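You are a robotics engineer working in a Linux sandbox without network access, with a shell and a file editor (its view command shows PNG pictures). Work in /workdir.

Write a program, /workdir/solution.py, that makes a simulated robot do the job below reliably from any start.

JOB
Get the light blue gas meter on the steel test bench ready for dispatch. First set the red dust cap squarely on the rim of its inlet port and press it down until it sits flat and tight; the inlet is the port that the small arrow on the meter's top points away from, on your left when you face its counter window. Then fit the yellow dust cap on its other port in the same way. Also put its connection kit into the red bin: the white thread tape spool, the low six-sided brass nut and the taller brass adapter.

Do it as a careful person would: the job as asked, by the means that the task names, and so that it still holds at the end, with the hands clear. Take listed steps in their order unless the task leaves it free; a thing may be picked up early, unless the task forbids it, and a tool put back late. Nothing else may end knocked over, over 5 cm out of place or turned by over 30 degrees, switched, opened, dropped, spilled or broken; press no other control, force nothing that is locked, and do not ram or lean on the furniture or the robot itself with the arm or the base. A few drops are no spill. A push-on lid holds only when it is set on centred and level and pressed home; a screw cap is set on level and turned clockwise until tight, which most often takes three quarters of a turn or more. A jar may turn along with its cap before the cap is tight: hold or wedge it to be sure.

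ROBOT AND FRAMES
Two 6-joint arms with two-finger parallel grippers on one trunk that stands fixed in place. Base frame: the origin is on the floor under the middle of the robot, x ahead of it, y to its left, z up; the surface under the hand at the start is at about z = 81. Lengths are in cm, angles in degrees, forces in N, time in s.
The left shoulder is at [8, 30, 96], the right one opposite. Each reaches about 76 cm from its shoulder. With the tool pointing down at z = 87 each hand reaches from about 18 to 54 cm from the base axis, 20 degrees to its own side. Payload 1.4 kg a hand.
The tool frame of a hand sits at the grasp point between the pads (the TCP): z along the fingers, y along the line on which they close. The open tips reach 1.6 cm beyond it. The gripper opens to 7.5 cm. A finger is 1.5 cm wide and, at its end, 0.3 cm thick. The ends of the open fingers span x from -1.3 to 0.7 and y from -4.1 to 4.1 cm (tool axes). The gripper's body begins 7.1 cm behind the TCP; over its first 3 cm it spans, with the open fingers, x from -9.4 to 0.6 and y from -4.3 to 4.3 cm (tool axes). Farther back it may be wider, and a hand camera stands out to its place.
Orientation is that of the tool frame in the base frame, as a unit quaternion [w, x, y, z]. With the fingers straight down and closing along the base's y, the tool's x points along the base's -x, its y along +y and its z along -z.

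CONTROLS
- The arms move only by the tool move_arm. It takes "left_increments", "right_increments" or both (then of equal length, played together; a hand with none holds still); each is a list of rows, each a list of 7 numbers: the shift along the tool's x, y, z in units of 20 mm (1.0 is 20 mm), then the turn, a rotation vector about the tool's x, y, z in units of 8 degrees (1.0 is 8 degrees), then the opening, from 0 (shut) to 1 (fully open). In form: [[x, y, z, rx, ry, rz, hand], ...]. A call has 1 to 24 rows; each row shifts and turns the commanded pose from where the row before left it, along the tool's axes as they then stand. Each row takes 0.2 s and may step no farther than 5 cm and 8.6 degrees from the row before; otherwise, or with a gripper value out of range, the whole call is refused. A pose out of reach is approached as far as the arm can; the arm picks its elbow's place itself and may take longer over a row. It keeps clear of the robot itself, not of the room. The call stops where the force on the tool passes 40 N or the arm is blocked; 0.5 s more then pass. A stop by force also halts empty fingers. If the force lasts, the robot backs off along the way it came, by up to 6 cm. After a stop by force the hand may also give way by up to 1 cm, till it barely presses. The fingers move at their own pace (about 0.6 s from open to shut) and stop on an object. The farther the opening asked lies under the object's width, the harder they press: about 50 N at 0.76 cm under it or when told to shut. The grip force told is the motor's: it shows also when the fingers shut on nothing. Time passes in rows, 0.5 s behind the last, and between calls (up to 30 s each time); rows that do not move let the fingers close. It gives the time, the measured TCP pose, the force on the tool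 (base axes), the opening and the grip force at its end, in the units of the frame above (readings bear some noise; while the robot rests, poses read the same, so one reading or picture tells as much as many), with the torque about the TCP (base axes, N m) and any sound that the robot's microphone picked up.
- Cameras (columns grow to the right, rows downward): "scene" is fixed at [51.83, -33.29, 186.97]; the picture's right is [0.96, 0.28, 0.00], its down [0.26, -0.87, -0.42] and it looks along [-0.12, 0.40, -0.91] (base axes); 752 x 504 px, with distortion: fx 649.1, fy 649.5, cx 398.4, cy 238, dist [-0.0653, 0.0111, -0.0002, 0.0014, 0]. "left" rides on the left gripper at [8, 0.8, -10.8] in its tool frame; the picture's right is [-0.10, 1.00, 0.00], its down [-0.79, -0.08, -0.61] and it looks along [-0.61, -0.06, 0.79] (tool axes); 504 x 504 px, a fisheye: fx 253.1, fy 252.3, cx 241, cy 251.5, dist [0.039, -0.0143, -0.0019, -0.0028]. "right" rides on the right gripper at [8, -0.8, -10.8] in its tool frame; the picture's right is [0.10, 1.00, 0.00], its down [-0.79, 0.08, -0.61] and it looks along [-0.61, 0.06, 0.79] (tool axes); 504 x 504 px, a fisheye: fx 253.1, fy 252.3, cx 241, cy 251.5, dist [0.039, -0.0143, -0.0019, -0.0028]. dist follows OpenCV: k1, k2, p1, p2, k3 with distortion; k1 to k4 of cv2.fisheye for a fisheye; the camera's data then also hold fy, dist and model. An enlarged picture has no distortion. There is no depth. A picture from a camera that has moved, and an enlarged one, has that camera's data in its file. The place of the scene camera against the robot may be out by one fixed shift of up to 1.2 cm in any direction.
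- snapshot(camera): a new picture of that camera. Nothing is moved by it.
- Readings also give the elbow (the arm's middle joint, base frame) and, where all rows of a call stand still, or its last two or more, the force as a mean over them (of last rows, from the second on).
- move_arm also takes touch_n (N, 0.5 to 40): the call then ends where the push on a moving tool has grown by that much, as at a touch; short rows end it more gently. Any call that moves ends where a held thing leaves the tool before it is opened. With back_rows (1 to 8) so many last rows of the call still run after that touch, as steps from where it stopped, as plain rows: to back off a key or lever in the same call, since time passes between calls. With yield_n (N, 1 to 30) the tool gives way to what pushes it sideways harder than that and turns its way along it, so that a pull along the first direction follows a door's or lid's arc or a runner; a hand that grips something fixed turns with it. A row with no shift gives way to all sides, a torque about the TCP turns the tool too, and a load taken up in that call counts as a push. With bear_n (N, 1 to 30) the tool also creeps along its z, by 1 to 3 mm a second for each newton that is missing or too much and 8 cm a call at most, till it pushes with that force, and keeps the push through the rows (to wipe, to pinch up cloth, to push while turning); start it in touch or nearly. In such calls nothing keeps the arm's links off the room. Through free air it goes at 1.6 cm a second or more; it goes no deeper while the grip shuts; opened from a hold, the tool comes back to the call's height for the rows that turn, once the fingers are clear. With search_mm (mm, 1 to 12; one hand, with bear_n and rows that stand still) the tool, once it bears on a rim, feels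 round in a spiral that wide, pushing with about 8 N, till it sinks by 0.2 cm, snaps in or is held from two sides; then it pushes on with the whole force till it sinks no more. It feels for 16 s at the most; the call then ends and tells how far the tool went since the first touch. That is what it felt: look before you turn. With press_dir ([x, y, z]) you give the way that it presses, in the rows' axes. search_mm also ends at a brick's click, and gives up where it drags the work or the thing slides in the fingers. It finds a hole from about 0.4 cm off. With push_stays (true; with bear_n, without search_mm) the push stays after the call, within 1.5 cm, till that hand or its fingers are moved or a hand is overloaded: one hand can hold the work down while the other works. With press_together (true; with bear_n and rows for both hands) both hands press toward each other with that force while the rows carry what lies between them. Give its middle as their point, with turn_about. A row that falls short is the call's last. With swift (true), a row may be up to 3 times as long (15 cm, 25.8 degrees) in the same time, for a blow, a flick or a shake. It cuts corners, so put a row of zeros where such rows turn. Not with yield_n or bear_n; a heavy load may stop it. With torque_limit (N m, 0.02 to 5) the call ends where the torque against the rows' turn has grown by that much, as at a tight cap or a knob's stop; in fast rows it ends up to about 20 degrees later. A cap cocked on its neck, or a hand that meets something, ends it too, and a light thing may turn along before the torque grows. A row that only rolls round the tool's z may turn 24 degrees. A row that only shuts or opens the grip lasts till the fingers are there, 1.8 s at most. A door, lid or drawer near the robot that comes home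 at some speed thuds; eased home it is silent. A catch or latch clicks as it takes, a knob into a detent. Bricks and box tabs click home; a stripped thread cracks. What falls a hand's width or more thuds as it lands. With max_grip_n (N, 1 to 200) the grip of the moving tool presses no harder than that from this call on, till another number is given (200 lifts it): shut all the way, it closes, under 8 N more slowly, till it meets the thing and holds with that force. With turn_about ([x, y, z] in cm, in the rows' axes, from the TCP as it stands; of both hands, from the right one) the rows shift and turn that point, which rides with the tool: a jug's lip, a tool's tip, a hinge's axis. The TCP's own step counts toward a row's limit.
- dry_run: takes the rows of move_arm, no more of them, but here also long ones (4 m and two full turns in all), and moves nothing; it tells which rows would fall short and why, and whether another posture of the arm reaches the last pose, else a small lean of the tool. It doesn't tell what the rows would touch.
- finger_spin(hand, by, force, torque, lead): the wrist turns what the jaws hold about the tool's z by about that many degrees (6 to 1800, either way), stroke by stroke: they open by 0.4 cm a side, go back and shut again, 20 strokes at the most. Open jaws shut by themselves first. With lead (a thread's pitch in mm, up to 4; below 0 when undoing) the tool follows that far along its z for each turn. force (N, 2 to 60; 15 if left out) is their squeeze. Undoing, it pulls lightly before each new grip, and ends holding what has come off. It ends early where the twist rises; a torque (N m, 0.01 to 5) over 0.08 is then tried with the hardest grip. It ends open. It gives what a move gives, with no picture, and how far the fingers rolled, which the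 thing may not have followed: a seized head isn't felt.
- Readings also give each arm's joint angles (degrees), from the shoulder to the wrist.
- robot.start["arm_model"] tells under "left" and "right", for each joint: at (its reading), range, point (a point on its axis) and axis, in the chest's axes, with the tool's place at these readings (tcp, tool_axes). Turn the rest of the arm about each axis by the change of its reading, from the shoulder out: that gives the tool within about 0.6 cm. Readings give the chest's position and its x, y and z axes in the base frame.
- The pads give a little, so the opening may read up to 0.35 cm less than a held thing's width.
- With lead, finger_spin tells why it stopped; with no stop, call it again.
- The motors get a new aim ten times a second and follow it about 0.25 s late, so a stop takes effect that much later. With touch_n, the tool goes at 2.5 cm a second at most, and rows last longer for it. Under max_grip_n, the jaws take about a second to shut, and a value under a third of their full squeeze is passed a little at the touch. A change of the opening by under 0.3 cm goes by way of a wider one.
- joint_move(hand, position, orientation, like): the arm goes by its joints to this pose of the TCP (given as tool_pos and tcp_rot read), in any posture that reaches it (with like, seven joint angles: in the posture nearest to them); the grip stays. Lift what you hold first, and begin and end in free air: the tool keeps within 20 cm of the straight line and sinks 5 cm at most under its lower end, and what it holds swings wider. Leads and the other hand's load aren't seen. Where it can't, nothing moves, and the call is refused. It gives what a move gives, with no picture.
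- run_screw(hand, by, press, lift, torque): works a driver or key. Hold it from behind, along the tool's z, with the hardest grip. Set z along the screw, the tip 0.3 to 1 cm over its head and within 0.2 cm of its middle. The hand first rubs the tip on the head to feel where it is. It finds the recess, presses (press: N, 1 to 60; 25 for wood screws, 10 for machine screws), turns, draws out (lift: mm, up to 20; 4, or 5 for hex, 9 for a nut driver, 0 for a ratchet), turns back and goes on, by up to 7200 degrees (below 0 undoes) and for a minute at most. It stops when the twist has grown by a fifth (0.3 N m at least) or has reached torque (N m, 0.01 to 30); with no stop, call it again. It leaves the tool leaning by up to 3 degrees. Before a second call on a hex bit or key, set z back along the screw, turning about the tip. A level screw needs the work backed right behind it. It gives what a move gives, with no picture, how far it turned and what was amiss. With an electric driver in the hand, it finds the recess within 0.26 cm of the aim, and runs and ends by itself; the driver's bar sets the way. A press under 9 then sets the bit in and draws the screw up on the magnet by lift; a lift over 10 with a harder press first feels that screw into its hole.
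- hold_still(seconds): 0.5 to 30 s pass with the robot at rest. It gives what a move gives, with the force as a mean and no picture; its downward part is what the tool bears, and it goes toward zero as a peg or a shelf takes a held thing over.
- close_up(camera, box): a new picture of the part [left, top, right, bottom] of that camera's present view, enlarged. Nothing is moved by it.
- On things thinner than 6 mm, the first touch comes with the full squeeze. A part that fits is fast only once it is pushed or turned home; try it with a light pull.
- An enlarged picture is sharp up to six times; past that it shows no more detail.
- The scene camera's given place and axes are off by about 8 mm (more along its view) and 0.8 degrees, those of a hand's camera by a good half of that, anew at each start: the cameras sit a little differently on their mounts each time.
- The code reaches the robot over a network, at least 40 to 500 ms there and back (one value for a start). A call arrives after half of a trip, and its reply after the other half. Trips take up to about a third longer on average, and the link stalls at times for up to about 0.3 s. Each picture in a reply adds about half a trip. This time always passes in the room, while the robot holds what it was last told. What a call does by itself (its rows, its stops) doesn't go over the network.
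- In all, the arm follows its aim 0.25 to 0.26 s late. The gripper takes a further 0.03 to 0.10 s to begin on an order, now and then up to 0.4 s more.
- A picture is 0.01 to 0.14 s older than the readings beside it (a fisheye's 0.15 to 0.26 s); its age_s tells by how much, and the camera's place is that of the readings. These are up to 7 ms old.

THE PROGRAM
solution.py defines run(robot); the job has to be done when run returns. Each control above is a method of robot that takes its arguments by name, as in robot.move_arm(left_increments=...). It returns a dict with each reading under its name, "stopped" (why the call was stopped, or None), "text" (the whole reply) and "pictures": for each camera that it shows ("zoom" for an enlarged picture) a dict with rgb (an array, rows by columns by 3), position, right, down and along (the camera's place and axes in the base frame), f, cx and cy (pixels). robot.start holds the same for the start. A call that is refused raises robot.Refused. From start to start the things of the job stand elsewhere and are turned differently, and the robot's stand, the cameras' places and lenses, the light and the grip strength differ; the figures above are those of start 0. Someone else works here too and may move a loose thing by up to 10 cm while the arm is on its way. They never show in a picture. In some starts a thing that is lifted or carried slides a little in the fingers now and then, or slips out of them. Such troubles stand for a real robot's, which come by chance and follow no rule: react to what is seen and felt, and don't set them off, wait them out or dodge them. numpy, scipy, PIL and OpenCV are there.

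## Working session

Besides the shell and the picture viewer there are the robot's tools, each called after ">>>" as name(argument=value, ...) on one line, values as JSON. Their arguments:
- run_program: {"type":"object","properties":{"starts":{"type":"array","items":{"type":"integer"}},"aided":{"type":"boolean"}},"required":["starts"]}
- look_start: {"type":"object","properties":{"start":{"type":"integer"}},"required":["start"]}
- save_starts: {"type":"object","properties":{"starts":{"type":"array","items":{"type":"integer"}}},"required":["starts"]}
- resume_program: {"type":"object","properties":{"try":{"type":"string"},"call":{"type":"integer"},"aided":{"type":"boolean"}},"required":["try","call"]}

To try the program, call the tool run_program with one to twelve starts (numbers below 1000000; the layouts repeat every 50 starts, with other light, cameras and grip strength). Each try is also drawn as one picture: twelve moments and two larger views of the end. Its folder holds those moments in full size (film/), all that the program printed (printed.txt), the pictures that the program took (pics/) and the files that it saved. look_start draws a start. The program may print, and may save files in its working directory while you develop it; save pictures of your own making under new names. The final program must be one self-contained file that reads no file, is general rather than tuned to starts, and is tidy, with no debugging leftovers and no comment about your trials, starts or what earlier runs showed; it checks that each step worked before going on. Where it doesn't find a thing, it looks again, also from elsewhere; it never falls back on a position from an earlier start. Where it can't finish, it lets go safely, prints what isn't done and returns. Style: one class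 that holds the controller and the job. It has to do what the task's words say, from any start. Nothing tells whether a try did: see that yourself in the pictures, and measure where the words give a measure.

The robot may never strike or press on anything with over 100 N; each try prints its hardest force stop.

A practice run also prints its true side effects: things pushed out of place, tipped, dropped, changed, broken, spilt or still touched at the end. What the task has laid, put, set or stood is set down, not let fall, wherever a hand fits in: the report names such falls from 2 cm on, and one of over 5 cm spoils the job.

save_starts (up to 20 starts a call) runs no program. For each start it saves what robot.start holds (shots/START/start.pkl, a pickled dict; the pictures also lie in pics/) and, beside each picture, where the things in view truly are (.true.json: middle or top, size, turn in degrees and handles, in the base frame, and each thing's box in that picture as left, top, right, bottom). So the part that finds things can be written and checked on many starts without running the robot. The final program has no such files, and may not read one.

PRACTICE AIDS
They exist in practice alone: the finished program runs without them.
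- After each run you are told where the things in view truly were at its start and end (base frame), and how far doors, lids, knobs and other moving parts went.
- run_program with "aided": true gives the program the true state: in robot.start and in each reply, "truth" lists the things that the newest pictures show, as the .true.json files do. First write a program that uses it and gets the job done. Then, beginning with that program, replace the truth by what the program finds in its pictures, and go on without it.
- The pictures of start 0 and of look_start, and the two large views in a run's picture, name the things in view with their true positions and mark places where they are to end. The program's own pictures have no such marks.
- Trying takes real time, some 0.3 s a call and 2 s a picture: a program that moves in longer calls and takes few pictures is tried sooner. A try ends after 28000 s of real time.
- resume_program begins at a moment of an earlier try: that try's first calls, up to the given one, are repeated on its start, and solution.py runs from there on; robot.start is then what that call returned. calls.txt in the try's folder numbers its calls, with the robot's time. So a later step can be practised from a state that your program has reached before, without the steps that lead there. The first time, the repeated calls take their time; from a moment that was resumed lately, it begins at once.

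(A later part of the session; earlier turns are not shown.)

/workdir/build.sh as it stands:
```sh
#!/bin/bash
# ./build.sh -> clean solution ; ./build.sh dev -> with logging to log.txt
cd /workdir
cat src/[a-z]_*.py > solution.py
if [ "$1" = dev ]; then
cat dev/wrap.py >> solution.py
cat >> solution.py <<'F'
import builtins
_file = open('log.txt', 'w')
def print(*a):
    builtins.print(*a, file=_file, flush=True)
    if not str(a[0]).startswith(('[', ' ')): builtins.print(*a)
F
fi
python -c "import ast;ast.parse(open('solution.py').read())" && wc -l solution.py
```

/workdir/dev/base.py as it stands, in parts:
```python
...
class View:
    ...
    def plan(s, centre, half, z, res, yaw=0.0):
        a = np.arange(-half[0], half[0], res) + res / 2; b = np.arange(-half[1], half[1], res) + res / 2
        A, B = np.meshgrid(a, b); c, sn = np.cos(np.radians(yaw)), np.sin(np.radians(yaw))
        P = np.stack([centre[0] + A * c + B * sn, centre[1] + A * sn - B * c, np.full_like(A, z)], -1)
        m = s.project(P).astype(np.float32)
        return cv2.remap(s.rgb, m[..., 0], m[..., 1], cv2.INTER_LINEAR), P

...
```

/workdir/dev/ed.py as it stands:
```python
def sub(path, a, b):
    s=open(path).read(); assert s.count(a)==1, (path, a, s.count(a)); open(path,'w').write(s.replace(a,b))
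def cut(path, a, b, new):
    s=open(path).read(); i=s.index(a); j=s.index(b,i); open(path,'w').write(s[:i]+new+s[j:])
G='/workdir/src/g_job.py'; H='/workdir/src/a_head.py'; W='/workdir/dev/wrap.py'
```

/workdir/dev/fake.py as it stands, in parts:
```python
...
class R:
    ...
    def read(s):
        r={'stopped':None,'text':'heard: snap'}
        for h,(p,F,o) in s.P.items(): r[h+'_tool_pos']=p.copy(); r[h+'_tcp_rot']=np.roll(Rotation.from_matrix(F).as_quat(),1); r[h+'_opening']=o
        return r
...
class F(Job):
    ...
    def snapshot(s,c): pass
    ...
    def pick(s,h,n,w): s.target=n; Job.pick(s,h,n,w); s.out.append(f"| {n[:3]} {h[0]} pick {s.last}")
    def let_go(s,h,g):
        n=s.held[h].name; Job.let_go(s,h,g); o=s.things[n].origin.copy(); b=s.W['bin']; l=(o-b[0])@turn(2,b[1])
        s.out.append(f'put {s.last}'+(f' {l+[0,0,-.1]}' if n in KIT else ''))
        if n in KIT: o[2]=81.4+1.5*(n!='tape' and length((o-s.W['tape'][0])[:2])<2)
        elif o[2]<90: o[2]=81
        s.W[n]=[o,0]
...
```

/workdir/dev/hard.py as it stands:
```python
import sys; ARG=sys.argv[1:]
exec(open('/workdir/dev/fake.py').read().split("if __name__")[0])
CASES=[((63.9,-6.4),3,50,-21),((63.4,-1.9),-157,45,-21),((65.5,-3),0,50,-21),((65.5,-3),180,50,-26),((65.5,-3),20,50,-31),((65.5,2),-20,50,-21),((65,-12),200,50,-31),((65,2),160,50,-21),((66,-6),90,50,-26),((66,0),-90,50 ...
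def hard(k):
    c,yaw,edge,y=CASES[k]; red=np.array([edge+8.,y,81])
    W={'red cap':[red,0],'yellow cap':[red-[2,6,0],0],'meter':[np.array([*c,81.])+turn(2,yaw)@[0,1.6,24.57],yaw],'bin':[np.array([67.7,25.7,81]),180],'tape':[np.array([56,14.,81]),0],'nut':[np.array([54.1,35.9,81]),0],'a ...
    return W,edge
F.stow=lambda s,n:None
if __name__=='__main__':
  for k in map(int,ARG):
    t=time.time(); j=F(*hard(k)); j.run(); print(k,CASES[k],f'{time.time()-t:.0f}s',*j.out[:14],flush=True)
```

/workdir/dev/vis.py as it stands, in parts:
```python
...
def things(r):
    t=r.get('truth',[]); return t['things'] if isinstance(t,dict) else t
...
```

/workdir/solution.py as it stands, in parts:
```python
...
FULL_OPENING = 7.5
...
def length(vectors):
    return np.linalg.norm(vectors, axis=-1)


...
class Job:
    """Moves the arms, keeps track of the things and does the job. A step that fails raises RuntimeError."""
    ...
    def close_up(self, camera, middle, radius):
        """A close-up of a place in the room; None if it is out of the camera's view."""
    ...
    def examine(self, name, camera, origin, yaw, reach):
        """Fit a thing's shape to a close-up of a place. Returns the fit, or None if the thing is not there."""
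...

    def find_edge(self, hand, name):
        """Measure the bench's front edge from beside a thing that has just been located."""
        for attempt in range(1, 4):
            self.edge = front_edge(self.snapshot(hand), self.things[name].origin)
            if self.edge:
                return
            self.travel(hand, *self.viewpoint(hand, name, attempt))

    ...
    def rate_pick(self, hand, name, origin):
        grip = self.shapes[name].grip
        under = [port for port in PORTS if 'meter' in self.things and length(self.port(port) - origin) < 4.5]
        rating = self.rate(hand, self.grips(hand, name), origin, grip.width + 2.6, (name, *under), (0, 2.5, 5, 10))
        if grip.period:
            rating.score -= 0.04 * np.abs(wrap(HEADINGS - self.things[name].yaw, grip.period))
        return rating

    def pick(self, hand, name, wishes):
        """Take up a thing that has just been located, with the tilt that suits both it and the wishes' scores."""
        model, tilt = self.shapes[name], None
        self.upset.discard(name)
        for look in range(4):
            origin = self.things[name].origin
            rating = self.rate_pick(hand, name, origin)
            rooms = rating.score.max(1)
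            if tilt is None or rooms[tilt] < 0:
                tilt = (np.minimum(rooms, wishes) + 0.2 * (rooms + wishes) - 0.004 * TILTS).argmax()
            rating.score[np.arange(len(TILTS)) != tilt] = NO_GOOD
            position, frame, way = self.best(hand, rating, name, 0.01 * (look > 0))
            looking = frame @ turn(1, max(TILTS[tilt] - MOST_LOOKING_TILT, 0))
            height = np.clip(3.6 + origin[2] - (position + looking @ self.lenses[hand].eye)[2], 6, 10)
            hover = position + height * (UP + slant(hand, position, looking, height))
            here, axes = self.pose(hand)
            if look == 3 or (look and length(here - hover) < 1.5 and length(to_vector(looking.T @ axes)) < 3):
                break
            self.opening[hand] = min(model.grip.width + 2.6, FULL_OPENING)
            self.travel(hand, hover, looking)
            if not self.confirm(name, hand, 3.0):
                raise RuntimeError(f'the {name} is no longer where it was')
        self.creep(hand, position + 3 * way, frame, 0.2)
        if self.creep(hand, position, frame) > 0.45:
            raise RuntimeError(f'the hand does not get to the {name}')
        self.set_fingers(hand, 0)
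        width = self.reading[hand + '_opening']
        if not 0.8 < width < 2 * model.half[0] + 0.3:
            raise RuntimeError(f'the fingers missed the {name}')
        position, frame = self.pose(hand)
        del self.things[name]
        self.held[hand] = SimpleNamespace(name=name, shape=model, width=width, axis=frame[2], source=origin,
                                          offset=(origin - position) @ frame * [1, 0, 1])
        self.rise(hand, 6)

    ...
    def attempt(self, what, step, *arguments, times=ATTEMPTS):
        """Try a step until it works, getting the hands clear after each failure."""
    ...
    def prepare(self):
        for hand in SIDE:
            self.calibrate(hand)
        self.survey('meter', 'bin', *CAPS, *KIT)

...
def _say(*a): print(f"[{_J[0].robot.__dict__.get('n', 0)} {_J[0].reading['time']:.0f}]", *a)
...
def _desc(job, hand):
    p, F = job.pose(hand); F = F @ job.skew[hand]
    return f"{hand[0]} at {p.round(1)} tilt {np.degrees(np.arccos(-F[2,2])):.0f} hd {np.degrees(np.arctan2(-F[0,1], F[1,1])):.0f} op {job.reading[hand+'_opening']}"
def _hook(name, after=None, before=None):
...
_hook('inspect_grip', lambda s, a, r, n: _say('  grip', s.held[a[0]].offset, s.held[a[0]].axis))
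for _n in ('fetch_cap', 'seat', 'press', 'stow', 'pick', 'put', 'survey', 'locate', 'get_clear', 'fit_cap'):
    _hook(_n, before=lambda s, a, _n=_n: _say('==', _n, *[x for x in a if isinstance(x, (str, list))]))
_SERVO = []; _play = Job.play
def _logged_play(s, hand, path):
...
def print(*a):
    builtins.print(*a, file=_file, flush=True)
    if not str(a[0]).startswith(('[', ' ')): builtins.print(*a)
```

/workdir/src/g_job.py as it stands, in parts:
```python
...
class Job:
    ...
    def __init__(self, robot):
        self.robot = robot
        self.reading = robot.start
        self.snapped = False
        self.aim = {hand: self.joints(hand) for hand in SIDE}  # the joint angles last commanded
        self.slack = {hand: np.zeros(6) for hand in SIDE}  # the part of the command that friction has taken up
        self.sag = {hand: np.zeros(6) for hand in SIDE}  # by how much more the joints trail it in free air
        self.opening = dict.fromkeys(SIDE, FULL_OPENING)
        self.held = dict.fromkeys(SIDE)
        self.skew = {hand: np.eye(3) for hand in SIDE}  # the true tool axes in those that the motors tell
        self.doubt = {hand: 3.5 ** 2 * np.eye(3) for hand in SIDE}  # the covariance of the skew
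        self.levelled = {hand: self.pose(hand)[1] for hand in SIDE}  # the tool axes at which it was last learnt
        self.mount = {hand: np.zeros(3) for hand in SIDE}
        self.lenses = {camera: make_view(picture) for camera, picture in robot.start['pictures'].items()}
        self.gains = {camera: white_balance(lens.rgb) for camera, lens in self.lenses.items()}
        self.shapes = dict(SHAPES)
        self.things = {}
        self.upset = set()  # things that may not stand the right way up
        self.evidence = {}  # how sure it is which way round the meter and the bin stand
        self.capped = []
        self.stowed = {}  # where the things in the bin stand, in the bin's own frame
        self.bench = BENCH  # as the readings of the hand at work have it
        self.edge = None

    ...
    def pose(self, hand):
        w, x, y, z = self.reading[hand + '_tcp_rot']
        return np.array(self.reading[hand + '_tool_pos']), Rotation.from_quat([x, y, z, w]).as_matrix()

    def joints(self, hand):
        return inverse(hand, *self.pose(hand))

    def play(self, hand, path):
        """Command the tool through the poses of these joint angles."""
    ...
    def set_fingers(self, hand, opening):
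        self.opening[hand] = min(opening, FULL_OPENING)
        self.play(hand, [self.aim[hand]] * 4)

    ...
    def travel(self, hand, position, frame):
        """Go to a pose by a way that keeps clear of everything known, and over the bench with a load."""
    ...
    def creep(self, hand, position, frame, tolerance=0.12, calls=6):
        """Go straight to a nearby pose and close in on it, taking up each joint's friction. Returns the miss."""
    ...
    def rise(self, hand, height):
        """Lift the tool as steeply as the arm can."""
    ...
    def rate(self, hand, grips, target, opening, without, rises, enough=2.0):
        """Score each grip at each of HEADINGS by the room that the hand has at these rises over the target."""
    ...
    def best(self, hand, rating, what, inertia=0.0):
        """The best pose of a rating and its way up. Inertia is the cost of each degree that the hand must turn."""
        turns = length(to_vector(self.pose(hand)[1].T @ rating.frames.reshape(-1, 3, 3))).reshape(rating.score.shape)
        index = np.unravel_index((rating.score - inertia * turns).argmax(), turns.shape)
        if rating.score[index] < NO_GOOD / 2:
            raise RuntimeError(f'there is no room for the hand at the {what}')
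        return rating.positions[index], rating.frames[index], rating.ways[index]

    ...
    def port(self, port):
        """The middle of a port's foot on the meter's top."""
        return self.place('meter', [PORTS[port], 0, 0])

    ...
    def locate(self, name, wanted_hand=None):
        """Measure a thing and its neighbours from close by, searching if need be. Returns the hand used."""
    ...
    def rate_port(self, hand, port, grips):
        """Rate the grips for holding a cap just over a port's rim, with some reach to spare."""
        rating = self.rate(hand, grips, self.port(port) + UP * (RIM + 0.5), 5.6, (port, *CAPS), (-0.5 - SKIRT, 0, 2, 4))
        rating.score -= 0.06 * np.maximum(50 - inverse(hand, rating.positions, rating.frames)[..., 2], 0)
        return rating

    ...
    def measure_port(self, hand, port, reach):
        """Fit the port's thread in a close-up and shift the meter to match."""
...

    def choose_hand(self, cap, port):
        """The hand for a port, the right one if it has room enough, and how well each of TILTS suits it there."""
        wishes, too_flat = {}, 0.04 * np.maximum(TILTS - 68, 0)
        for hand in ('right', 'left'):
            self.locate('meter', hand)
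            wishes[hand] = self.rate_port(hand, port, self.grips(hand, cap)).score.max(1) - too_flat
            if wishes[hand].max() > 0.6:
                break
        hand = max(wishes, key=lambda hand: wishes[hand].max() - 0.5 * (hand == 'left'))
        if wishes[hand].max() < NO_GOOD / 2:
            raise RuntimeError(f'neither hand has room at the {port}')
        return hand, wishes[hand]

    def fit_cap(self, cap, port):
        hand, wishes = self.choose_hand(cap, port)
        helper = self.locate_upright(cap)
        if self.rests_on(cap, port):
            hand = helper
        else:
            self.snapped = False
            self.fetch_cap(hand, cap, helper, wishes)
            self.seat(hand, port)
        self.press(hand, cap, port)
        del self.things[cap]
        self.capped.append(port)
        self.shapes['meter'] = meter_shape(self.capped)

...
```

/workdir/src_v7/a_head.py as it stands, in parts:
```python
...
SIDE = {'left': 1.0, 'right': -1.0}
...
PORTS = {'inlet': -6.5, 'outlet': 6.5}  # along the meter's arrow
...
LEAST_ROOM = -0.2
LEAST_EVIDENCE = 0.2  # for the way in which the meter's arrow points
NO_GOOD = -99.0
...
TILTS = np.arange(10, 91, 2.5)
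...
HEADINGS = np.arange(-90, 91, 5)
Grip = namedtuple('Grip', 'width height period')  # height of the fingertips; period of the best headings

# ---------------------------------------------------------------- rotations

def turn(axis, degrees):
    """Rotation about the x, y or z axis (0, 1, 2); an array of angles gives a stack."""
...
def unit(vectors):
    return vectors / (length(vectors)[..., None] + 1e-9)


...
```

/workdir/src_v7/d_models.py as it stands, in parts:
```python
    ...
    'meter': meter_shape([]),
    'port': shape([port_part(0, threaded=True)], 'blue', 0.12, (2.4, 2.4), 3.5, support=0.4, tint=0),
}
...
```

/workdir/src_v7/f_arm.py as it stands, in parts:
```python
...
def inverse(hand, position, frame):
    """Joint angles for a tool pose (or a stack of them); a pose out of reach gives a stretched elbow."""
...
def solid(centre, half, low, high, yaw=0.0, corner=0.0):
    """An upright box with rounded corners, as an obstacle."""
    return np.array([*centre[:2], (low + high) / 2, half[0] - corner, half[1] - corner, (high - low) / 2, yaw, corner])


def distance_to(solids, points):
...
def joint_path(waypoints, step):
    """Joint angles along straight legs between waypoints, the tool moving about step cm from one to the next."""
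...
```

```bash
cd /workdir; cat > /tmp/p.py <<'E'
exec(open('/workdir/dev/ed.py').read())
sub('/workdir/src/d_models.py',"""0.12, (2.4, 2.4), 3.5, support=0.4, tint=0),""","""0.12, (2.4, 2.4), 3.5, support=0.4, tint=0,
                  grip=Grip(3.3, 1.5, 0)),""")
sub(G,"""        self.capped = []
""","""        self.capped = []
        self.meter_shifted = False
""")
cut(G,"    def choose_hand(self, cap, port):","    def fit_cap(",'''    def port_wishes(self, hand, port):
        """How well each of TILTS suits a hand for capping a port."""
        return self.rate_port(hand, port, self.grips(hand, 'red cap')).score.max(1) - 0.04 * np.maximum(TILTS - 68, 0)

    def ease(self):
        """How well the hands get at the harder one of the open ports."""
        return min(max(self.port_wishes(hand, port).max() for hand in SIDE) for port in PORTS.keys() - self.capped)

    def plan_shift(self, near):
        """The smallest shift of the near port and turn of the meter that give the hands room at both ports."""
        meter, start, plans = self.things['meter'], self.port(near), []
        others = {name: thing for name, thing in self.things.items() if name != 'meter'}
        for shift in METER_SHIFTS:
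            for swing in METER_TURNS:
                moved = SimpleNamespace(origin=meter.origin + shift * unit(start - meter.origin), yaw=meter.yaw + swing)
                self.things['meter'] = moved
                body = [solid(moved.origin, (10.7, 7.7), 0, moved.origin[2], moved.yaw)]
                gaps = [distance_to(body, thing.origin) - self.shapes[name].half[1] for name, thing in others.items()]
                merit = np.clip(self.ease(), -5, 1.4) + min([2.5, *gaps]) - 0.05 * shift - 0.005 * abs(swing)
                plans.append((merit, self.port(near) - start, swing))
        self.things['meter'] = meter
        return max(plans, key=lambda plan: plan[0])[1:]

    def shift_meter(self, hand):
        """Take the meter by its near port and slide it a little on the bench."""
        near = min(PORTS, key=lambda port: self.port(port)[0])
        shift, swing = self.plan_shift(near)
        if not shift.any():
            return

        def on_port():
            grips, ends = self.grips(hand, 'port'), (self.port(near), self.port(near) + shift)
            before, after = (self.rate(hand, grips, end, 6.5, PORTS, (0, 2, 5)) for end in ends)
            before.score = np.minimum(before.score, after.score[:, np.abs(HEADINGS + swing - HEADINGS[:, None]).argmin(0)])
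            before.score -= 0.02 * np.abs(TILTS - 60)[:, None]
            return self.best(hand, before, near)

        position, frame, way = on_port()
        self.opening[hand] = 6.5
        self.travel(hand, position + 5 * way, frame)
        self.measure_port(hand, near, 1.5)
        position, frame, way = on_port()
        if self.creep(hand, position, frame, 0.2) > 0.45:
            raise RuntimeError(f'the hand does not get to the {near}')
        self.set_fingers(hand, 0)
        if self.reading[hand + '_opening'] < 2.6:
            raise RuntimeError(f'the fingers missed the {near}')
        self.meter_shifted, meter, axis = True, self.things['meter'], self.port(near)
        position, frame = self.pose(hand)
        start = self.joints(hand)
        goal = inverse(hand, axis + shift + turn(2, swing) @ (position - axis), turn(2, swing) @ frame)
        for share in (0.25, 0.5, 0.75, 1, 1, 1):
            lag = start + share * (goal - start) - self.joints(hand)
            self.play(hand, joint_path([self.aim[hand], self.aim[hand] + 0.7 * lag], 0.4))
            PROBE(self, hand)
        meter.origin, meter.yaw = axis + shift + turn(2, swing) @ (meter.origin - axis), meter.yaw + swing
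        self.play(hand, joint_path([self.aim[hand], self.joints(hand)], 0.4))
        self.set_fingers(hand, 6.5)
        self.rise(hand, 5)

    def choose_hand(self, port):
        """The hand for a port, the right one if it has room enough, and how well each of TILTS suits it there."""
        self.locate('meter', 'right')
        if not self.meter_shifted and self.ease() < LEAST_EASE:
            self.shift_meter('right')
            self.locate('meter', 'right')
        wishes = {'right': self.port_wishes('right', port)}
        if wishes['right'].max() < 0.6:
            self.locate('meter', 'left')
            wishes['left'] = self.port_wishes('left', port)
        hand = max(wishes, key=lambda hand: wishes[hand].max() - 0.5 * (hand == 'left'))
        if wishes[hand].max() < NO_GOOD / 2:
            raise RuntimeError(f'neither hand has room at the {port}')
        return hand, wishes[hand]

''')
sub(G,"self.choose_hand(cap, port)","self.choose_hand(port)")
sub(H,"LEAST_EVIDENCE =","""LEAST_EASE = 0.5  # where the hands have less room at a port, the meter is shifted
METER_SHIFTS = (0, 2, 3.5)  # toward its near port
METER_TURNS = (0, -12, 12, -22, 22)
LEAST_EVIDENCE =""")
sub(H,"\n\n# ---------------------------------------------------------------- rotations","\nPROBE = lambda *a: None\n\n# ---------------------------------------------------------------- rotations")
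E
python /tmp/p.py; python dev/hard.py 0 1 2 3 4 5 6 7 2>&1 | cut -c1-250
```

```text
Traceback (most recent call last):
  File "/workdir/dev/hard.py", line 11, in <module>
    t=time.time(); j=F(*hard(k)); j.run(); print(k,CASES[k],f'{time.time()-t:.0f}s',*j.out[:14],flush=True)
                                  ~~~~~^^
  File "<string>", line 1588, in run
  File "<string>", line 1569, in attempt
  File "<string>", line 1560, in succeeds
  File "<string>", line 1490, in fit_cap
  File "<string>", line 1478, in choose_hand
  File "<string>", line 1458, in shift_meter
  File "<string>", line 751, in set_fingers
  File "<string>", line 737, in play
  File "<string>", line 36, in move_arm
AttributeError: 'F' object has no attribute 'target'
```

```bash
cd /workdir; cat > /tmp/p.py <<'E'
exec(open('/workdir/dev/ed.py').read())
sub('/workdir/dev/fake.py',"    def let_go(s,h,g):","""    def shift_meter(s,h):
        s.target='port'; o,y=s.W['meter']; e=s.ease(); Job.shift_meter(s,h); m=s.things['meter']; s.W['meter']=[m.origin.copy(),m.yaw]
        s.out.append(f"| shift {m.origin-o} {m.yaw-y} ease {e:.1f}->{s.ease():.1f} {getattr(s,'last','')}")
    def let_go(s,h,g):""")
E
python /tmp/p.py; python dev/hard.py 0 1 2 3 4 5 6 7 2>&1 | cut -c1-250
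cat > dev/x_shift.py <<'E'

def PROBE(s, hand):
    s.robot.close_up(camera='scene', box=[300, 200, 340, 240]) if False else s.robot.snapshot(camera='scene')
    t = [t for t in s.robot.truth if t['name'] == 'gas meter' and 'foot_top_z' in t and t['centre'][2] < 100]
    _say('probe', _desc(s, hand), 'F', s.reading[hand + '_contact_force'], 'lead', (s.aim[hand] - s.joints(hand)).round(1), [(x['centre'], x['yaw'], x['tilt'], x['foot_top_z']) for x in t])
LEAST_EASE = 1.35
def _x(s):
    s.prepare(); s.locate('meter', 'right'); PROBE(s, 'right'); _say('ease', s.ease(), s.plan_shift(min(PORTS, key=lambda port: s.port(port)[0])))
    s.shift_meter('right'); PROBE(s, 'right'); _say('believed', s.things['meter'])
    s.locate('meter', 'right'); _say('ease', s.ease())
Job.run = _x
E
./build.sh dev; cat dev/x_shift.py >> solution.py
```

```text
The meter is capped and its kit is in the bin.
0 ((63.9, -6.4), 3, 50, -21) 3s | shift [-2.  -0.1  0. ] 22 ease -0.5->1.4 t60h15=1.5 | red r pick t55h45=0.8 put t55h25=2.0 | yel l pick t83h-35=1.2 put t82h-30=2.0
The meter is capped and its kit is in the bin.
1 ((63.4, -1.9), -157, 45, -21) 5s | shift [-3.2 -1.4  0. ] 22 ease -1.4->1.5 t60h15=1.5 | red r pick t40h50=1.9 put t40h-15=1.9 | red l pick t75h-25=2.0 put t75h-35=1.8 | yel r pick t52h5=2.0 put t52h20=2.0
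The meter is capped and its kit is in the bin.
2 ((65.5, -3), 0, 50, -21) 3s | shift [-3.5  0.   0. ] 22 ease -1.6->1.5 t60h20=1.5 | red r pick t52h45=1.2 put t52h30=1.5 | yel l pick t80h-40=1.9 put t80h-35=1.9
The meter is capped and its kit is in the bin.
3 ((65.5, -3), 180, 50, -26) 3s | shift [-2.  0.  0.] -22 ease -0.1->1.6 t60h35=1.5 | red r pick t13h50=2.0 put t12h50=2.2 | red r pick t78h-5=2.0 put t78h30=1.9 | yel r pick t60h-0=2.0 put t60h30=2.0
The meter is capped and its kit is in the bin.
4 ((65.5, -3), 20, 50, -31) 3s | red r pick t60h-50=0.6 put t60h25=2.0 | yel r pick t10h-10=2.0 put t10h-10=2.0 | yel l pick t88h-15=1.8 put t87h-35=1.8
The meter is capped and its kit is in the bin.
5 ((65.5, 2), -20, 50, -21) 4s | shift [0. 0. 0.] -22 ease -99.9->-0.5 t68h50=1.3 | red r pick t15h40=2.0 put t15h40=2.1 | red r pick t75h-5=2.0 put t75h35=2.0 | yel r pick t83h-15=1.8 put t82h35=0.1
The meter is capped and its kit is in the bin.
6 ((65, -12), 200, 50, -31) 4s | shift [-3.3 -1.2  0. ] -22 ease -3.7->1.3 t60h25=1.5 | red r pick t30h65=1.9 put t30h45=2.2 | red r pick t75h25=1.4 put t75h40=1.6 | yel r pick t50h-10=2.0 put t50h15=2.0
The meter is capped and its kit is in the bin.
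7 ((65, 2), 160, 50, -21) 3s | red r pick t15h40=2.0 put t15h40=2.1 | red r pick t85h25=1.4 put t85h35=1.9 | yel r pick t65h5=2.0 put t65h30=2.0
1699 solution.py
```

>>> run_program(starts=[27,18], aided=true)

```text
start 27: the program ran to its end; ended at 108 s after 76 calls; force stops 0; side effects: none; picture: runs/035_start27/film.png
truly, at the start (base frame, cm): gas meter middle [63.9, -6.4, 95.0], turned 3.0 degrees; thread tape middle [58.8, 10.6, 81.7], turned 87.0 degrees; flat-cell bin middle [67.7, 25.7, 85.0], turned -180.0 degrees; union nut middle [54.1, 35.9, 81.9], turned -14.0 degrees; brass adapter middle [58.8, 47.2, 83.0], turned -164.0 degrees; dust cap middle [56.0, -27.0, 81.8], turned -90.0 degrees; dust cap middle [58.0, -21.0, 81.8], turned -90.0 degrees; clamp button middle [49.6, 47.5, 76.7], slid to -0.0 (shut 0.0, open 0.4); left flap latch middle [51.4, 41.8, 58.4], slid to 0.0 (shut 0.0, open 2.0); flow nozzle middle [79.5, 29.6, 83.1], turned -90.0 degrees; flow nozzle middle [79.0, 22.6, 83.1], turned -70.0 degrees; blanking cap middle [80.0, -37.0, 81.3], turned -90.0 degrees; jack knob middle [79.5, -18.0, 85.2], turned to 1079.3 degrees (shut 0.0, open 1080.0); worn gasket middle [78.5, 12.6, 81.1], turned -90.0 degrees; pipe clamp middle [79.9, -46.2, 81.7], turned 110.0 degrees
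truly, at the end (base frame, cm): gas meter middle [60.8, -6.7, 95.0], turned 14.0 degrees; thread tape middle [58.8, 10.6, 81.7], turned 87.0 degrees; flat-cell bin middle [67.7, 25.7, 85.0], turned -180.0 degrees; union nut middle [54.1, 35.9, 81.9], turned -14.0 degrees; brass adapter middle [58.8, 47.2, 83.0], turned -164.0 degrees; clamp button middle [49.6, 47.5, 76.7], slid to -0.0 (shut 0.0, open 0.4); pipe sealing head middle [85.5, -18.0, 119.6], slid to 0.33 (shut 0.0, open 0.9); dust cap middle [58.0, -21.0, 81.8], turned -90.0 degrees; dust cap middle [56.0, -27.0, 81.8], turned -90.0 degrees; gas meter middle [92.0, -19.5, 104.0], turned 0.0 degrees
truly, parts that move: clamp button slides from 0 (shut) to 4 (open) mm: -0 at the start, -0 to -0 on the way, -0 at the end; left flap latch slides from 0 (shut) to 20 (open) mm: 0 at the start, 0 to 0 on the way, 0 at the end; jack knob turns from 0 (shut) to 1080 (open) degrees: 1079.3 at the start, 1079.3 to 1079.3 on the way, 1079.3 at the end; pipe sealing head slides from 0 (shut) to 9 (open) mm: 3.3 at the start, 3.3 to 3.3 on the way, 3.3 at the end; pick-up head turns from 0 (shut) to 50 (open) degrees: 0 at the start, 0 to 0 on the way, 0 at the end; jack plate slides from 0 (shut) to 24 (open) mm: 24 at the start, 24 to 24 on the way, 24 at the end; jack link turns from -10 (shut) to 1 (open) degrees: -0 at the start, -0 to -0 on the way, -0 at the end; jack link turns from -10 (shut) to 1 (open) degrees: -0 at the start, -0 to -0 on the way, -0 at the end

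start 18: the program ran to its end; ended at 81 s after 53 calls; force stops 0; side effects: none; picture: runs/035_start18/film.png
truly, at the start (base frame, cm): gas meter middle [57.0, -17.6, 95.0], turned 180.0 degrees; thread tape middle [51.8, 6.4, 81.7], turned 35.0 degrees; flat-cell bin middle [64.0, 7.1, 85.0], turned -3.0 degrees; union nut middle [61.8, 27.2, 81.9], turned -176.0 degrees; brass adapter middle [49.4, 23.8, 83.0], turned 107.0 degrees; clamp button middle [44.6, 37.5, 76.7], slid to -0.0 (shut 0.0, open 0.4); dust cap middle [51.0, -37.0, 81.8], turned -90.0 degrees; dust cap middle [53.0, -31.0, 81.8], turned -90.0 degrees; left flap latch middle [46.4, 31.8, 58.4], slid to 0.0 (shut 0.0, open 2.0); flow nozzle middle [74.5, 19.3, 83.1], turned -90.0 degrees; flow nozzle middle [74.0, 12.3, 83.1], turned -70.0 degrees; jack knob middle [74.5, -28.0, 85.2], turned to 1079.3 degrees (shut 0.0, open 1080.0); worn gasket middle [73.5, 2.3, 81.1], turned -90.0 degrees
truly, at the end (base frame, cm): gas meter middle [56.9, -17.0, 95.0], turned 176.0 degrees; thread tape middle [51.8, 6.4, 81.7], turned 35.0 degrees; flat-cell bin middle [64.0, 7.1, 85.0], turned -3.0 degrees; union nut middle [61.8, 27.2, 81.9], turned -176.0 degrees; brass adapter middle [49.4, 23.8, 83.0], turned 107.0 degrees; clamp button middle [44.6, 37.5, 76.7], slid to -0.0 (shut 0.0, open 0.4); pipe sealing head middle [80.5, -28.0, 119.6], slid to 0.33 (shut 0.0, open 0.9); dust cap middle [53.0, -31.0, 81.8], turned -90.0 degrees; dust cap middle [51.0, -37.0, 81.8], turned -90.0 degrees; gas meter middle [87.0, -29.5, 104.0], turned 0.0 degrees; jack knob middle [74.5, -28.0, 85.2], turned to 1079.3 degrees (shut 0.0, open 1080.0)
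truly, parts that move: clamp button slides from 0 (shut) to 4 (open) mm: -0 at the start, -0 to -0 on the way, -0 at the end; left flap latch slides from 0 (shut) to 20 (open) mm: 0 at the start, 0 to 0 on the way, 0 at the end; jack knob turns from 0 (shut) to 1080 (open) degrees: 1079.3 at the start, 1079.3 to 1079.3 on the way, 1079.3 at the end; pipe sealing head slides from 0 (shut) to 9 (open) mm: 3.3 at the start, 3.3 to 3.3 on the way, 3.3 at the end; jack plate slides from 0 (shut) to 24 (open) mm: 24 at the start, 24 to 24 on the way, 24 at the end; jack link turns from -10 (shut) to 1 (open) degrees: -0 at the start, -0 to -0 on the way, -0 at the end; jack link turns from -10 (shut) to 1 (open) degrees: -0 at the start, -0 to -0 on the way, -0 at the end
```

```bash
cd /workdir; for s in 27 18; do sed -n '/probe/,$p' runs/035_start$s/log.txt | grep -v "skew\|arrow" | cut -c1-260; echo; done
```

```text
[53 76] probe r at [ 55.5  -9.8 119.4] tilt 63 hd 21 op 7.51 F [-5.1, -2.2, -3.8] lead [ 0.2  0.6 -0.4 -0.3  0.1 -0.1] [([63.9, -6.4, 95.0], 3.0, 0, [81.0, 109.0])]
[53 76] ease -0.9740132951543079 (array([-3.28, -1.52,  0.  ]), 12)
[53 76]   best inlet score 1.53 [ 56.92  -5.58 107.93] [0. 0. 1.]
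[54 81] travel r at [ 56.9  -5.8 113. ] tilt 60 hd 20 op 6.54
[55 81]   fit#32 port hand [ 57.4  -5.4 105.3] y3 ln [ 0. -1.] sup 0.66 t0.97 err [ 0.1 -0.3 -0.3] ty3 tt0
[55 81]   best inlet score 1.53 [ 56.74  -5.62 108.19] [0. 0. 1.]
[57 86]   creep 2 r at [ 56.8  -5.6 108.4] tilt 60 hd 19 op 6.54 miss [0.09 0.03 0.21] lead [-0.2  0.3  0.7 -0.4 -0.   0.1]
[58 88] fingers r at [ 56.8  -5.6 108.3] tilt 60 hd 19 op 3.34
[60 89] probe r at [ 56.9  -5.8 108.3] tilt 61 hd 20 op 3.34 F [-0.1, 3.3, -0.4] lead [-0.4 -0.4  0.7  1.1 -1.7 -1.2] [([63.9, -6.4, 95.0], 3.0, 0, [81.0, 109.0])]
[62 92] probe r at [ 56.6  -6.3 108.3] tilt 61 hd 23 op 3.34 F [8.0, 5.8, 3.3] lead [-0.1 -1.2  1.1  2.7 -1.8 -1.5] [([63.6, -6.6, 95.0], 6.0, 0, [81.0, 109.0])]
[64 95] probe r at [ 55.4  -6.5 108.3] tilt 61 hd 27 op 3.34 F [8.5, 4.6, 0.5] lead [-0.1 -1.4  0.7  4.1 -1.4 -1.4] [([62.6, -6.5, 95.0], 10.0, 0, [81.0, 109.0])]
[66 97] probe r at [ 54.3  -7.  108.3] tilt 61 hd 30 op 3.34 F [6.5, 3.4, 0.1] lead [-0.1 -1.4  0.5  4.6 -1.6 -1.6] [([61.4, -6.6, 95.0], 12.0, 0, [81.0, 109.0])]
[68 98] probe r at [ 53.7  -7.2 108.4] tilt 60 hd 31 op 3.34 F [8.2, 4.2, 1.4] lead [ 0.1 -1.2  0.3  4.6 -1.1 -1.4] [([60.9, -6.7, 95.0], 14.0, 0, [81.0, 109.0])]
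[70 99] probe r at [ 53.7  -7.2 108.3] tilt 60 hd 32 op 3.34 F [1.9, 0.9, 0.2] lead [ 0.1 -1.2  0.2  4.8 -1.  -1.5] [([60.8, -6.7, 95.0], 14.0, 0, [81.0, 109.0])]
[72 103] fingers r at [ 53.8  -7.2 108.3] tilt 60 hd 31 op 6.52
[73 105]   creep 1 r at [ 53.8  -7.4 113.1] tilt 60 hd 31 op 6.52 miss [ 0.07 -0.13 -0.23] lead [ 0.   0.4 -0.2  0.2  0.1  0.1]
[74 105] probe r at [ 53.8  -7.4 113.1] tilt 60 hd 31 op 6.52 F [-8.8, -3.4, -6.8] lead [ 0.   0.4 -0.2  0.2  0.1  0.1] [([60.8, -6.7, 95.0], 14.0, 0, [81.0, 109.0])]
[74 105] believed namespace(origin=array([ 60.44,  -5.21, 105.32]), yaw=np.float64(14.918360951495458))
[74 105] == locate meter right
[75 108] travel r at [ 52.6  -7.9 120.1] tilt 64 hd 25 op 6.52
[76 108]   fit#33 meter hand [ 60.8  -5.3 105.2] y14 ln [-0.  0.] sup 0.79 t0.96 err [ 0.4 -0.2 -0.4] ty14 tt0
[76 108] ease 1.3278324224488602

[31 39] probe r at [ 46.9 -19.3 116.6] tilt 44 hd 14 op 7.49 F [0.8, -0.9, 2.1] lead [-0.2  0.4 -0.4 -0.3 -0.2  0. ] [([57.0, -17.6, 95.0], 180.0, 0, [81.0, 109.0])]
[31 39] ease 1.8249573414469062 (array([0.02, 1.36, 0.  ]), -12)
[31 39]   best outlet score 1.52 [ 50.05 -18.79 109.11] [0. 0. 1.]
[32 53] travel r at [ 50.2 -18.6 113.8] tilt 59 hd 20 op 6.51
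[33 53]   fit#16 port hand [ 50.7 -19.4 106.6] y-175 ln [2. 1.] sup 0.76 t0.98 err [ 0.2 -0.2  1.1] ty180 tt0
[33 53]   best outlet score 1.53 [ 49.93 -19.45 109.47] [0. 0. 1.]
[34 56]   creep 1 r at [ 49.9 -19.5 109.5] tilt 60 hd 20 op 6.51 miss [ 0.   -0.06  0.03] lead [-0.2 -0.8  0.8 -1.  -0.4 -0.1]
[35 58] fingers r at [ 49.8 -19.4 109.4] tilt 60 hd 20 op 3.36
[37 60] probe r at [ 49.8 -19.2 109.4] tilt 60 hd 19 op 3.34 F [1.4, -1.4, -0.4] lead [ 0.  -0.3 -0.1 -0.1  0.9  1.3] [([57.0, -17.6, 95.0], 180.0, 0, [81.0, 109.0])]
[39 62] probe r at [ 49.8 -19.  109.4] tilt 60 hd 16 op 3.31 F [-1.3, -2.6, -0.2] lead [ 0.2 -0.  -0.5  0.1  0.7  1.7] [([57.0, -17.6, 95.0], 179.0, 0, [81.0, 109.0])]
[41 65] probe r at [ 49.7 -18.7 109.3] tilt 60 hd 12 op 3.3 F [-3.0, -2.4, -0.2] lead [ 0.2  0.5 -1.   0.1  0.5  1.8] [([56.9, -17.4, 95.0], 178.0, 0, [81.0, 109.0])]
[43 67] probe r at [ 49.6 -18.2 109.3] tilt 59 hd 9 op 3.29 F [-4.1, -3.3, 0.6] lead [ 0.4  0.5 -0.7 -0.9  0.6  1.9] [([56.9, -17.2, 95.0], 177.0, 0, [81.0, 109.0])]
[45 69] probe r at [ 49.6 -18.  109.3] tilt 59 hd 9 op 3.28 F [-4.5, -3.8, -0.1] lead [ 0.4  0.4 -0.4 -1.9  0.7  1.9] [([56.9, -17.1, 95.0], 176.0, 0, [81.0, 109.0])]
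[47 70] probe r at [ 49.6 -17.9 109.3] tilt 59 hd 8 op 3.28 F [-4.7, -3.1, 0.9] lead [ 0.3  0.4 -0.2 -2.7  0.3  1.6] [([56.9, -17.0, 95.0], 176.0, 0, [81.0, 109.0])]
[49 74] fingers r at [ 49.6 -18.  109.3] tilt 59 hd 8 op 6.48
[50 76]   creep 1 r at [ 49.7 -18.  114. ] tilt 60 hd 8 op 6.48 miss [ 0.14  0.   -0.29] lead [-0.1  0.6 -0.7  0.7 -0.1 -0.1]
[51 76] probe r at [ 49.7 -18.  114. ] tilt 60 hd 8 op 6.48 F [-3.8, -2.1, -1.8] lead [-0.1  0.6 -0.7  0.7 -0.1 -0.1] [([56.9, -17.0, 95.0], 176.0, 0, [81.0, 109.0])]
[51 76] believed namespace(origin=array([ 57.1 , -18.63, 106.61]), yaw=np.float64(-187.00391271459725))
[51 76] == locate meter right
[52 80] travel r at [ 48.9 -19.1 118.4] tilt 47 hd 12 op 6.48
[53 80]   fit#17 meter hand [ 57.  -18.  106.3] y179 ln [-1. -0.] sup 0.81 t0.98 err [0.2 0.6 0.7] ty176 tt0
[53 80] ease 1.864196914699495
```

```bash
cd /workdir; cat > /tmp/p.py <<'E'
exec(open('/workdir/dev/ed.py').read())
sub(H,"\nPROBE = lambda *a: None\n","\n")
cut(H,"METER_SHIFTS =","LEAST_EVIDENCE =","""METER_MOVES = ((0, 0), (2, 0), (3.5, 0), (3.5, -12), (3.5, 12), (3.5, -22), (3.5, 22))  # pull along it and turn
""")
sub('/workdir/src/d_models.py',"Grip(3.3, 1.5, 0)","Grip(4.3, 1.5, 0)")
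sub(G,"""        self.creep(hand, position + 3 * way, frame, 0.2)
        if self.creep(hand, position, frame) > 0.45:
            raise RuntimeError(f'the hand does not get to the {name}')
        self.set_fingers(hand, 0)
        width = self.reading[hand + '_opening']
        if not 0.8 < width < 2 * model.half[0] + 0.3:
            raise RuntimeError(f'the fingers missed the {name}')
        position, frame = self.pose(hand)
""","""        width = self.grasp(hand, name, position, frame, way)
        position, frame = self.pose(hand)
""")
sub(G,"""    def pick(self, hand, name, wishes):
""",'''    def grasp(self, hand, name, position, frame, way):
        """Come down along a way to a pose round a thing and shut the fingers. Returns the thing's width."""
        self.creep(hand, position + 3 * way, frame, 0.2)
        if self.creep(hand, position, frame) > 0.45:
            raise RuntimeError(f'the hand does not get to the {name}')
        self.set_fingers(hand, 0)
        width = self.reading[hand + '_opening']
        if not 0.8 < width < 2 * self.shapes[name].half[0] + 0.3:
            raise RuntimeError(f'the fingers missed the {name}')
        return width

    def pick(self, hand, name, wishes):
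''')
sub(G,"""        for look in range(4):
            origin = self.things[name].origin
            rating = self.rate_pick""","""        for look in range(4):
            if look < 2:
                self.watch_meter(hand, self.things[name].origin)
            origin = self.things[name].origin
            rating = self.rate_pick""")
sub(G,"""    def find_edge(self, hand, name):""",'''    def watch_meter(self, hand, near):
        """Make sure that the meter has not been moved, if it stands by a place: from above, in doubt from close by."""
        meter = self.things.get('meter')
        if meter and length((meter.origin - near)[:2]) < 30:
            fit = self.examine('meter', 'scene', meter.origin, meter.yaw, 4.0)
            if not fit or length(fit.origin - meter.origin) > 3:
                self.locate('meter', hand)
                if length((self.things['meter'].origin - meter.origin)[:2]) > 2.5:
                    raise RuntimeError('the meter has been moved')

    def find_edge(self, hand, name):''')
cut(G,"    def plan_shift(self, near):","    def fit_cap(",'''    def plan_shift(self, near):
        """The least move of the meter that gives the hands room at its ports: the near port's shift and a turn."""
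        meter, start, plans = self.things['meter'], self.port(near), []
        others = {name: thing for name, thing in self.things.items() if name != 'meter'}
        for pull, swing in METER_MOVES:
            origin, yaw = meter.origin + pull * unit(start - meter.origin), meter.yaw + swing
            self.things['meter'] = SimpleNamespace(origin=origin, yaw=yaw)
            body = [solid(origin, self.shapes['meter'].half, 0, origin[2], yaw)]
            gaps = [distance_to(body, thing.origin) - self.shapes[name].half[1] for name, thing in others.items()]
            merit = np.clip(self.ease(), -5, 1.6) + min([2.5, *gaps]) - 0.05 * pull - 0.005 * abs(swing)
            plans.append((merit, self.port(near) - start, swing))
        self.things['meter'] = meter
        return max(plans, key=lambda plan: plan[0])[1:]

    def shift_meter(self):
        """Take the meter by its near port and slide it a little on the bench."""
        hand = self.locate('meter')
        near = min(PORTS, key=lambda port: self.port(port)[0])
        shift, swing = self.plan_shift(near)
        if not shift.any():
            return

        def round_port():
            rating = self.rate_pick(hand, 'port', self.port(near))
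            rating.score -= 0.02 * np.abs(TILTS - 60)[:, None]
            return self.best(hand, rating, near)

        position, frame, way = round_port()
        self.opening[hand] = FULL_OPENING
        self.travel(hand, position + 5 * way, frame)
        if near not in self.capped:
            self.measure_port(hand, near, 1.5)
        self.grasp(hand, 'port', *round_port())
        self.meter_shifted = True
        meter, pivot, start, (position, frame) = self.things['meter'], self.port(near), self.joints(hand), self.pose(hand)
        position, meter.origin = pivot + shift + (np.array([position, meter.origin]) - pivot) @ turn(2, swing).T
        meter.yaw += swing
        goal = inverse(hand, position, turn(2, swing) @ frame)
        for share in (0.25, 0.5, 0.75, 1, 1, 1):
            lag = start + share * (goal - start) - self.joints(hand)
            self.play(hand, joint_path([self.aim[hand], self.aim[hand] + 0.7 * lag], 0.4))
        self.play(hand, joint_path([self.aim[hand], self.joints(hand)], 0.4))
        self.set_fingers(hand, FULL_OPENING)
        self.rise(hand, 5)

    def choose_hand(self, port):
        """The hand for a port, the right one if it has room enough, and how well each of TILTS suits it there."""
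        self.locate('meter', 'right')
        if not self.meter_shifted and self.ease() < LEAST_EASE:
            self.attempt('meter', self.shift_meter, times=1)
            self.locate('meter', 'right')
        wishes = {'right': self.port_wishes('right', port)}
        if wishes['right'].max() < 0.6:
            self.locate('meter', 'left')
            wishes['left'] = self.port_wishes('left', port)
        hand = max(wishes, key=lambda hand: wishes[hand].max() - 0.5 * (hand == 'left'))
        if wishes[hand].max() < NO_GOOD / 2:
            raise RuntimeError(f'neither hand has room at the {port}')
        return hand, wishes[hand]

''')
F='/workdir/dev/fake.py'
sub(F,"def shift_meter(s,h):","def watch_meter(s,h,near): pass\n    def shift_meter(s):"); sub(F,"Job.shift_meter(s,h)","Job.shift_meter(s)")
sub(W,"'get_clear', 'fit_cap')","'get_clear', 'fit_cap', 'shift_meter', 'watch_meter')")
sub(W,"_SERVO = []; _play","_hook('plan_shift', lambda s, a, r, n: _say('shift plan', r, 'ease now %.2f' % s.ease()))\n_SERVO = []; _play")
E
python /tmp/p.py; python dev/hard.py 0 1 2 3 4 5 6 7 2>&1 | grep -v "^The meter" | cut -c1-250; ./build.sh; awk 'length>120' solution.py; sed -n '/PROBE/p' solution.py
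python - <<'E'
# discrepancy between scene and hand fits of the meter
import glob,re,numpy as np
D=[]
for f in sorted(glob.glob('/workdir/runs/0[23][0-9]_start*/log.txt')):
    T=open(f).read()
    s=[m for m in re.findall(r'meter scene \[([^\]]*)\].*sup (\S+) t(\S+) err \[([^\]]*)\]',T) if float(m[1])>0.55 and float(m[2])>0.6]
    h=[m for m in re.findall(r'meter hand \[([^\]]*)\].*sup (\S+) t(\S+) err \[([^\]]*)\]',T) if float(m[1])>0.6]
    if s and h:
        v=lambda m: np.array(m[3].split(),float)
        a=v(s[0]); 
        for b in map(v,h[:4]):
            p=np.array(s[0][0].split(),float); ray=p-[52,-33,187]; a2=a+ray*(b[2]-a[2])/ray[2]
            D.append(np.linalg.norm((a2-b)[:2]))
D=np.array(D); print(len(D),np.percentile(D,[50,75,90,95,99]))
E
```

```text
0 ((63.9, -6.4), 3, 50, -21) 3s | shift [-3.5 -0.2  0. ] 22 ease -0.5->1.5 t60h25=1.6 | red r pick t48h75=1.5 put t48h25=1.6 | yel l pick t78h-45=0.8 put t77h-30=1.9
1 ((63.4, -1.9), -157, 45, -21) 5s | shift [-3.2 -1.4  0. ] 22 ease -1.4->1.5 t60h25=1.6 | red r pick t40h50=1.9 put t40h-15=1.9 | red l pick t75h-25=2.0 put t75h-35=1.8 | yel r pick t52h5=2.0 put t52h20=2.0
2 ((65.5, -3), 0, 50, -21) 3s | shift [-3.5  0.   0. ] 22 ease -1.6->1.5 t60h-30=1.6 | red r pick t52h45=1.2 put t52h30=1.5 | yel l pick t80h-40=1.9 put t80h-35=1.9
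3 ((65.5, -3), 180, 50, -26) 3s | shift [-3.5  0.   0. ] -22 ease -0.1->1.7 t60h25=1.6 | red r pick t13h50=2.0 put t12h50=2.2 | red r pick t75h-5=2.0 put t75h30=2.0 | yel r pick t57h-0=2.0 put t57h30=2.0
4 ((65.5, -3), 20, 50, -31) 3s | red r pick t60h-50=0.6 put t60h25=2.0 | yel r pick t10h-10=2.0 put t10h-10=2.0 | yel l pick t88h-15=1.8 put t87h-35=1.8
5 ((65.5, 2), -20, 50, -21) 3s | shift [-3.3  1.2  0. ] 22 ease -99.9->0.9 t60h-25=1.6 | red r pick t60h40=0.5 put t60h35=1.4 | yel l pick t85h-45=1.1 put t85h-50=1.6
6 ((65, -12), 200, 50, -31) 3s | shift [-3.3 -1.2  0. ] -22 ease -3.7->1.3 t60h15=1.6 | red r pick t30h65=1.9 put t30h45=2.2 | red r pick t75h25=1.4 put t75h40=1.6 | yel r pick t50h-10=2.0 put t50h15=2.0
7 ((65, 2), 160, 50, -21) 3s | red r pick t15h40=2.0 put t15h40=2.1 | red r pick t85h25=1.4 put t85h35=1.9 | yel r pick t65h5=2.0 put t65h30=2.0
1608 solution.py
        meter, pivot, start, (position, frame) = self.things['meter'], self.port(near), self.joints(hand), self.pose(hand)
120 [ 1.00748684  1.50946744  2.40763237  2.93387332 27.91804645]
```

```bash
cd /workdir; cat > /tmp/p.py <<'E'
exec(open('/workdir/dev/ed.py').read())
sub(G,"""        meter, pivot, start, (position, frame) = self.things['meter'], self.port(near), self.joints(hand), self.pose(hand)
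""","""        meter, pivot, start = self.things['meter'], self.port(near), self.joints(hand)
        position, frame = self.pose(hand)
""")
E
python /tmp/p.py; cp -r src src_v8
cat > dev/x_shift.py <<'E'

_ease, _plan = Job.ease, Job.plan_shift
def _forced(s): return s.capped == ['inlet'] and s.things['meter'].origin[0] < 53 and s.port('inlet')[0] < s.things['meter'].origin[0] - 5
Job.ease = lambda s: -1 if _forced(s) else _ease(s)
Job.plan_shift = lambda s, near: (np.array([-2.5, -1.0, 0]), 12) if _forced(s) else _plan(s, near)
E
./build.sh dev; cat dev/x_shift.py >> solution.py
```

```text
1709 solution.py
```

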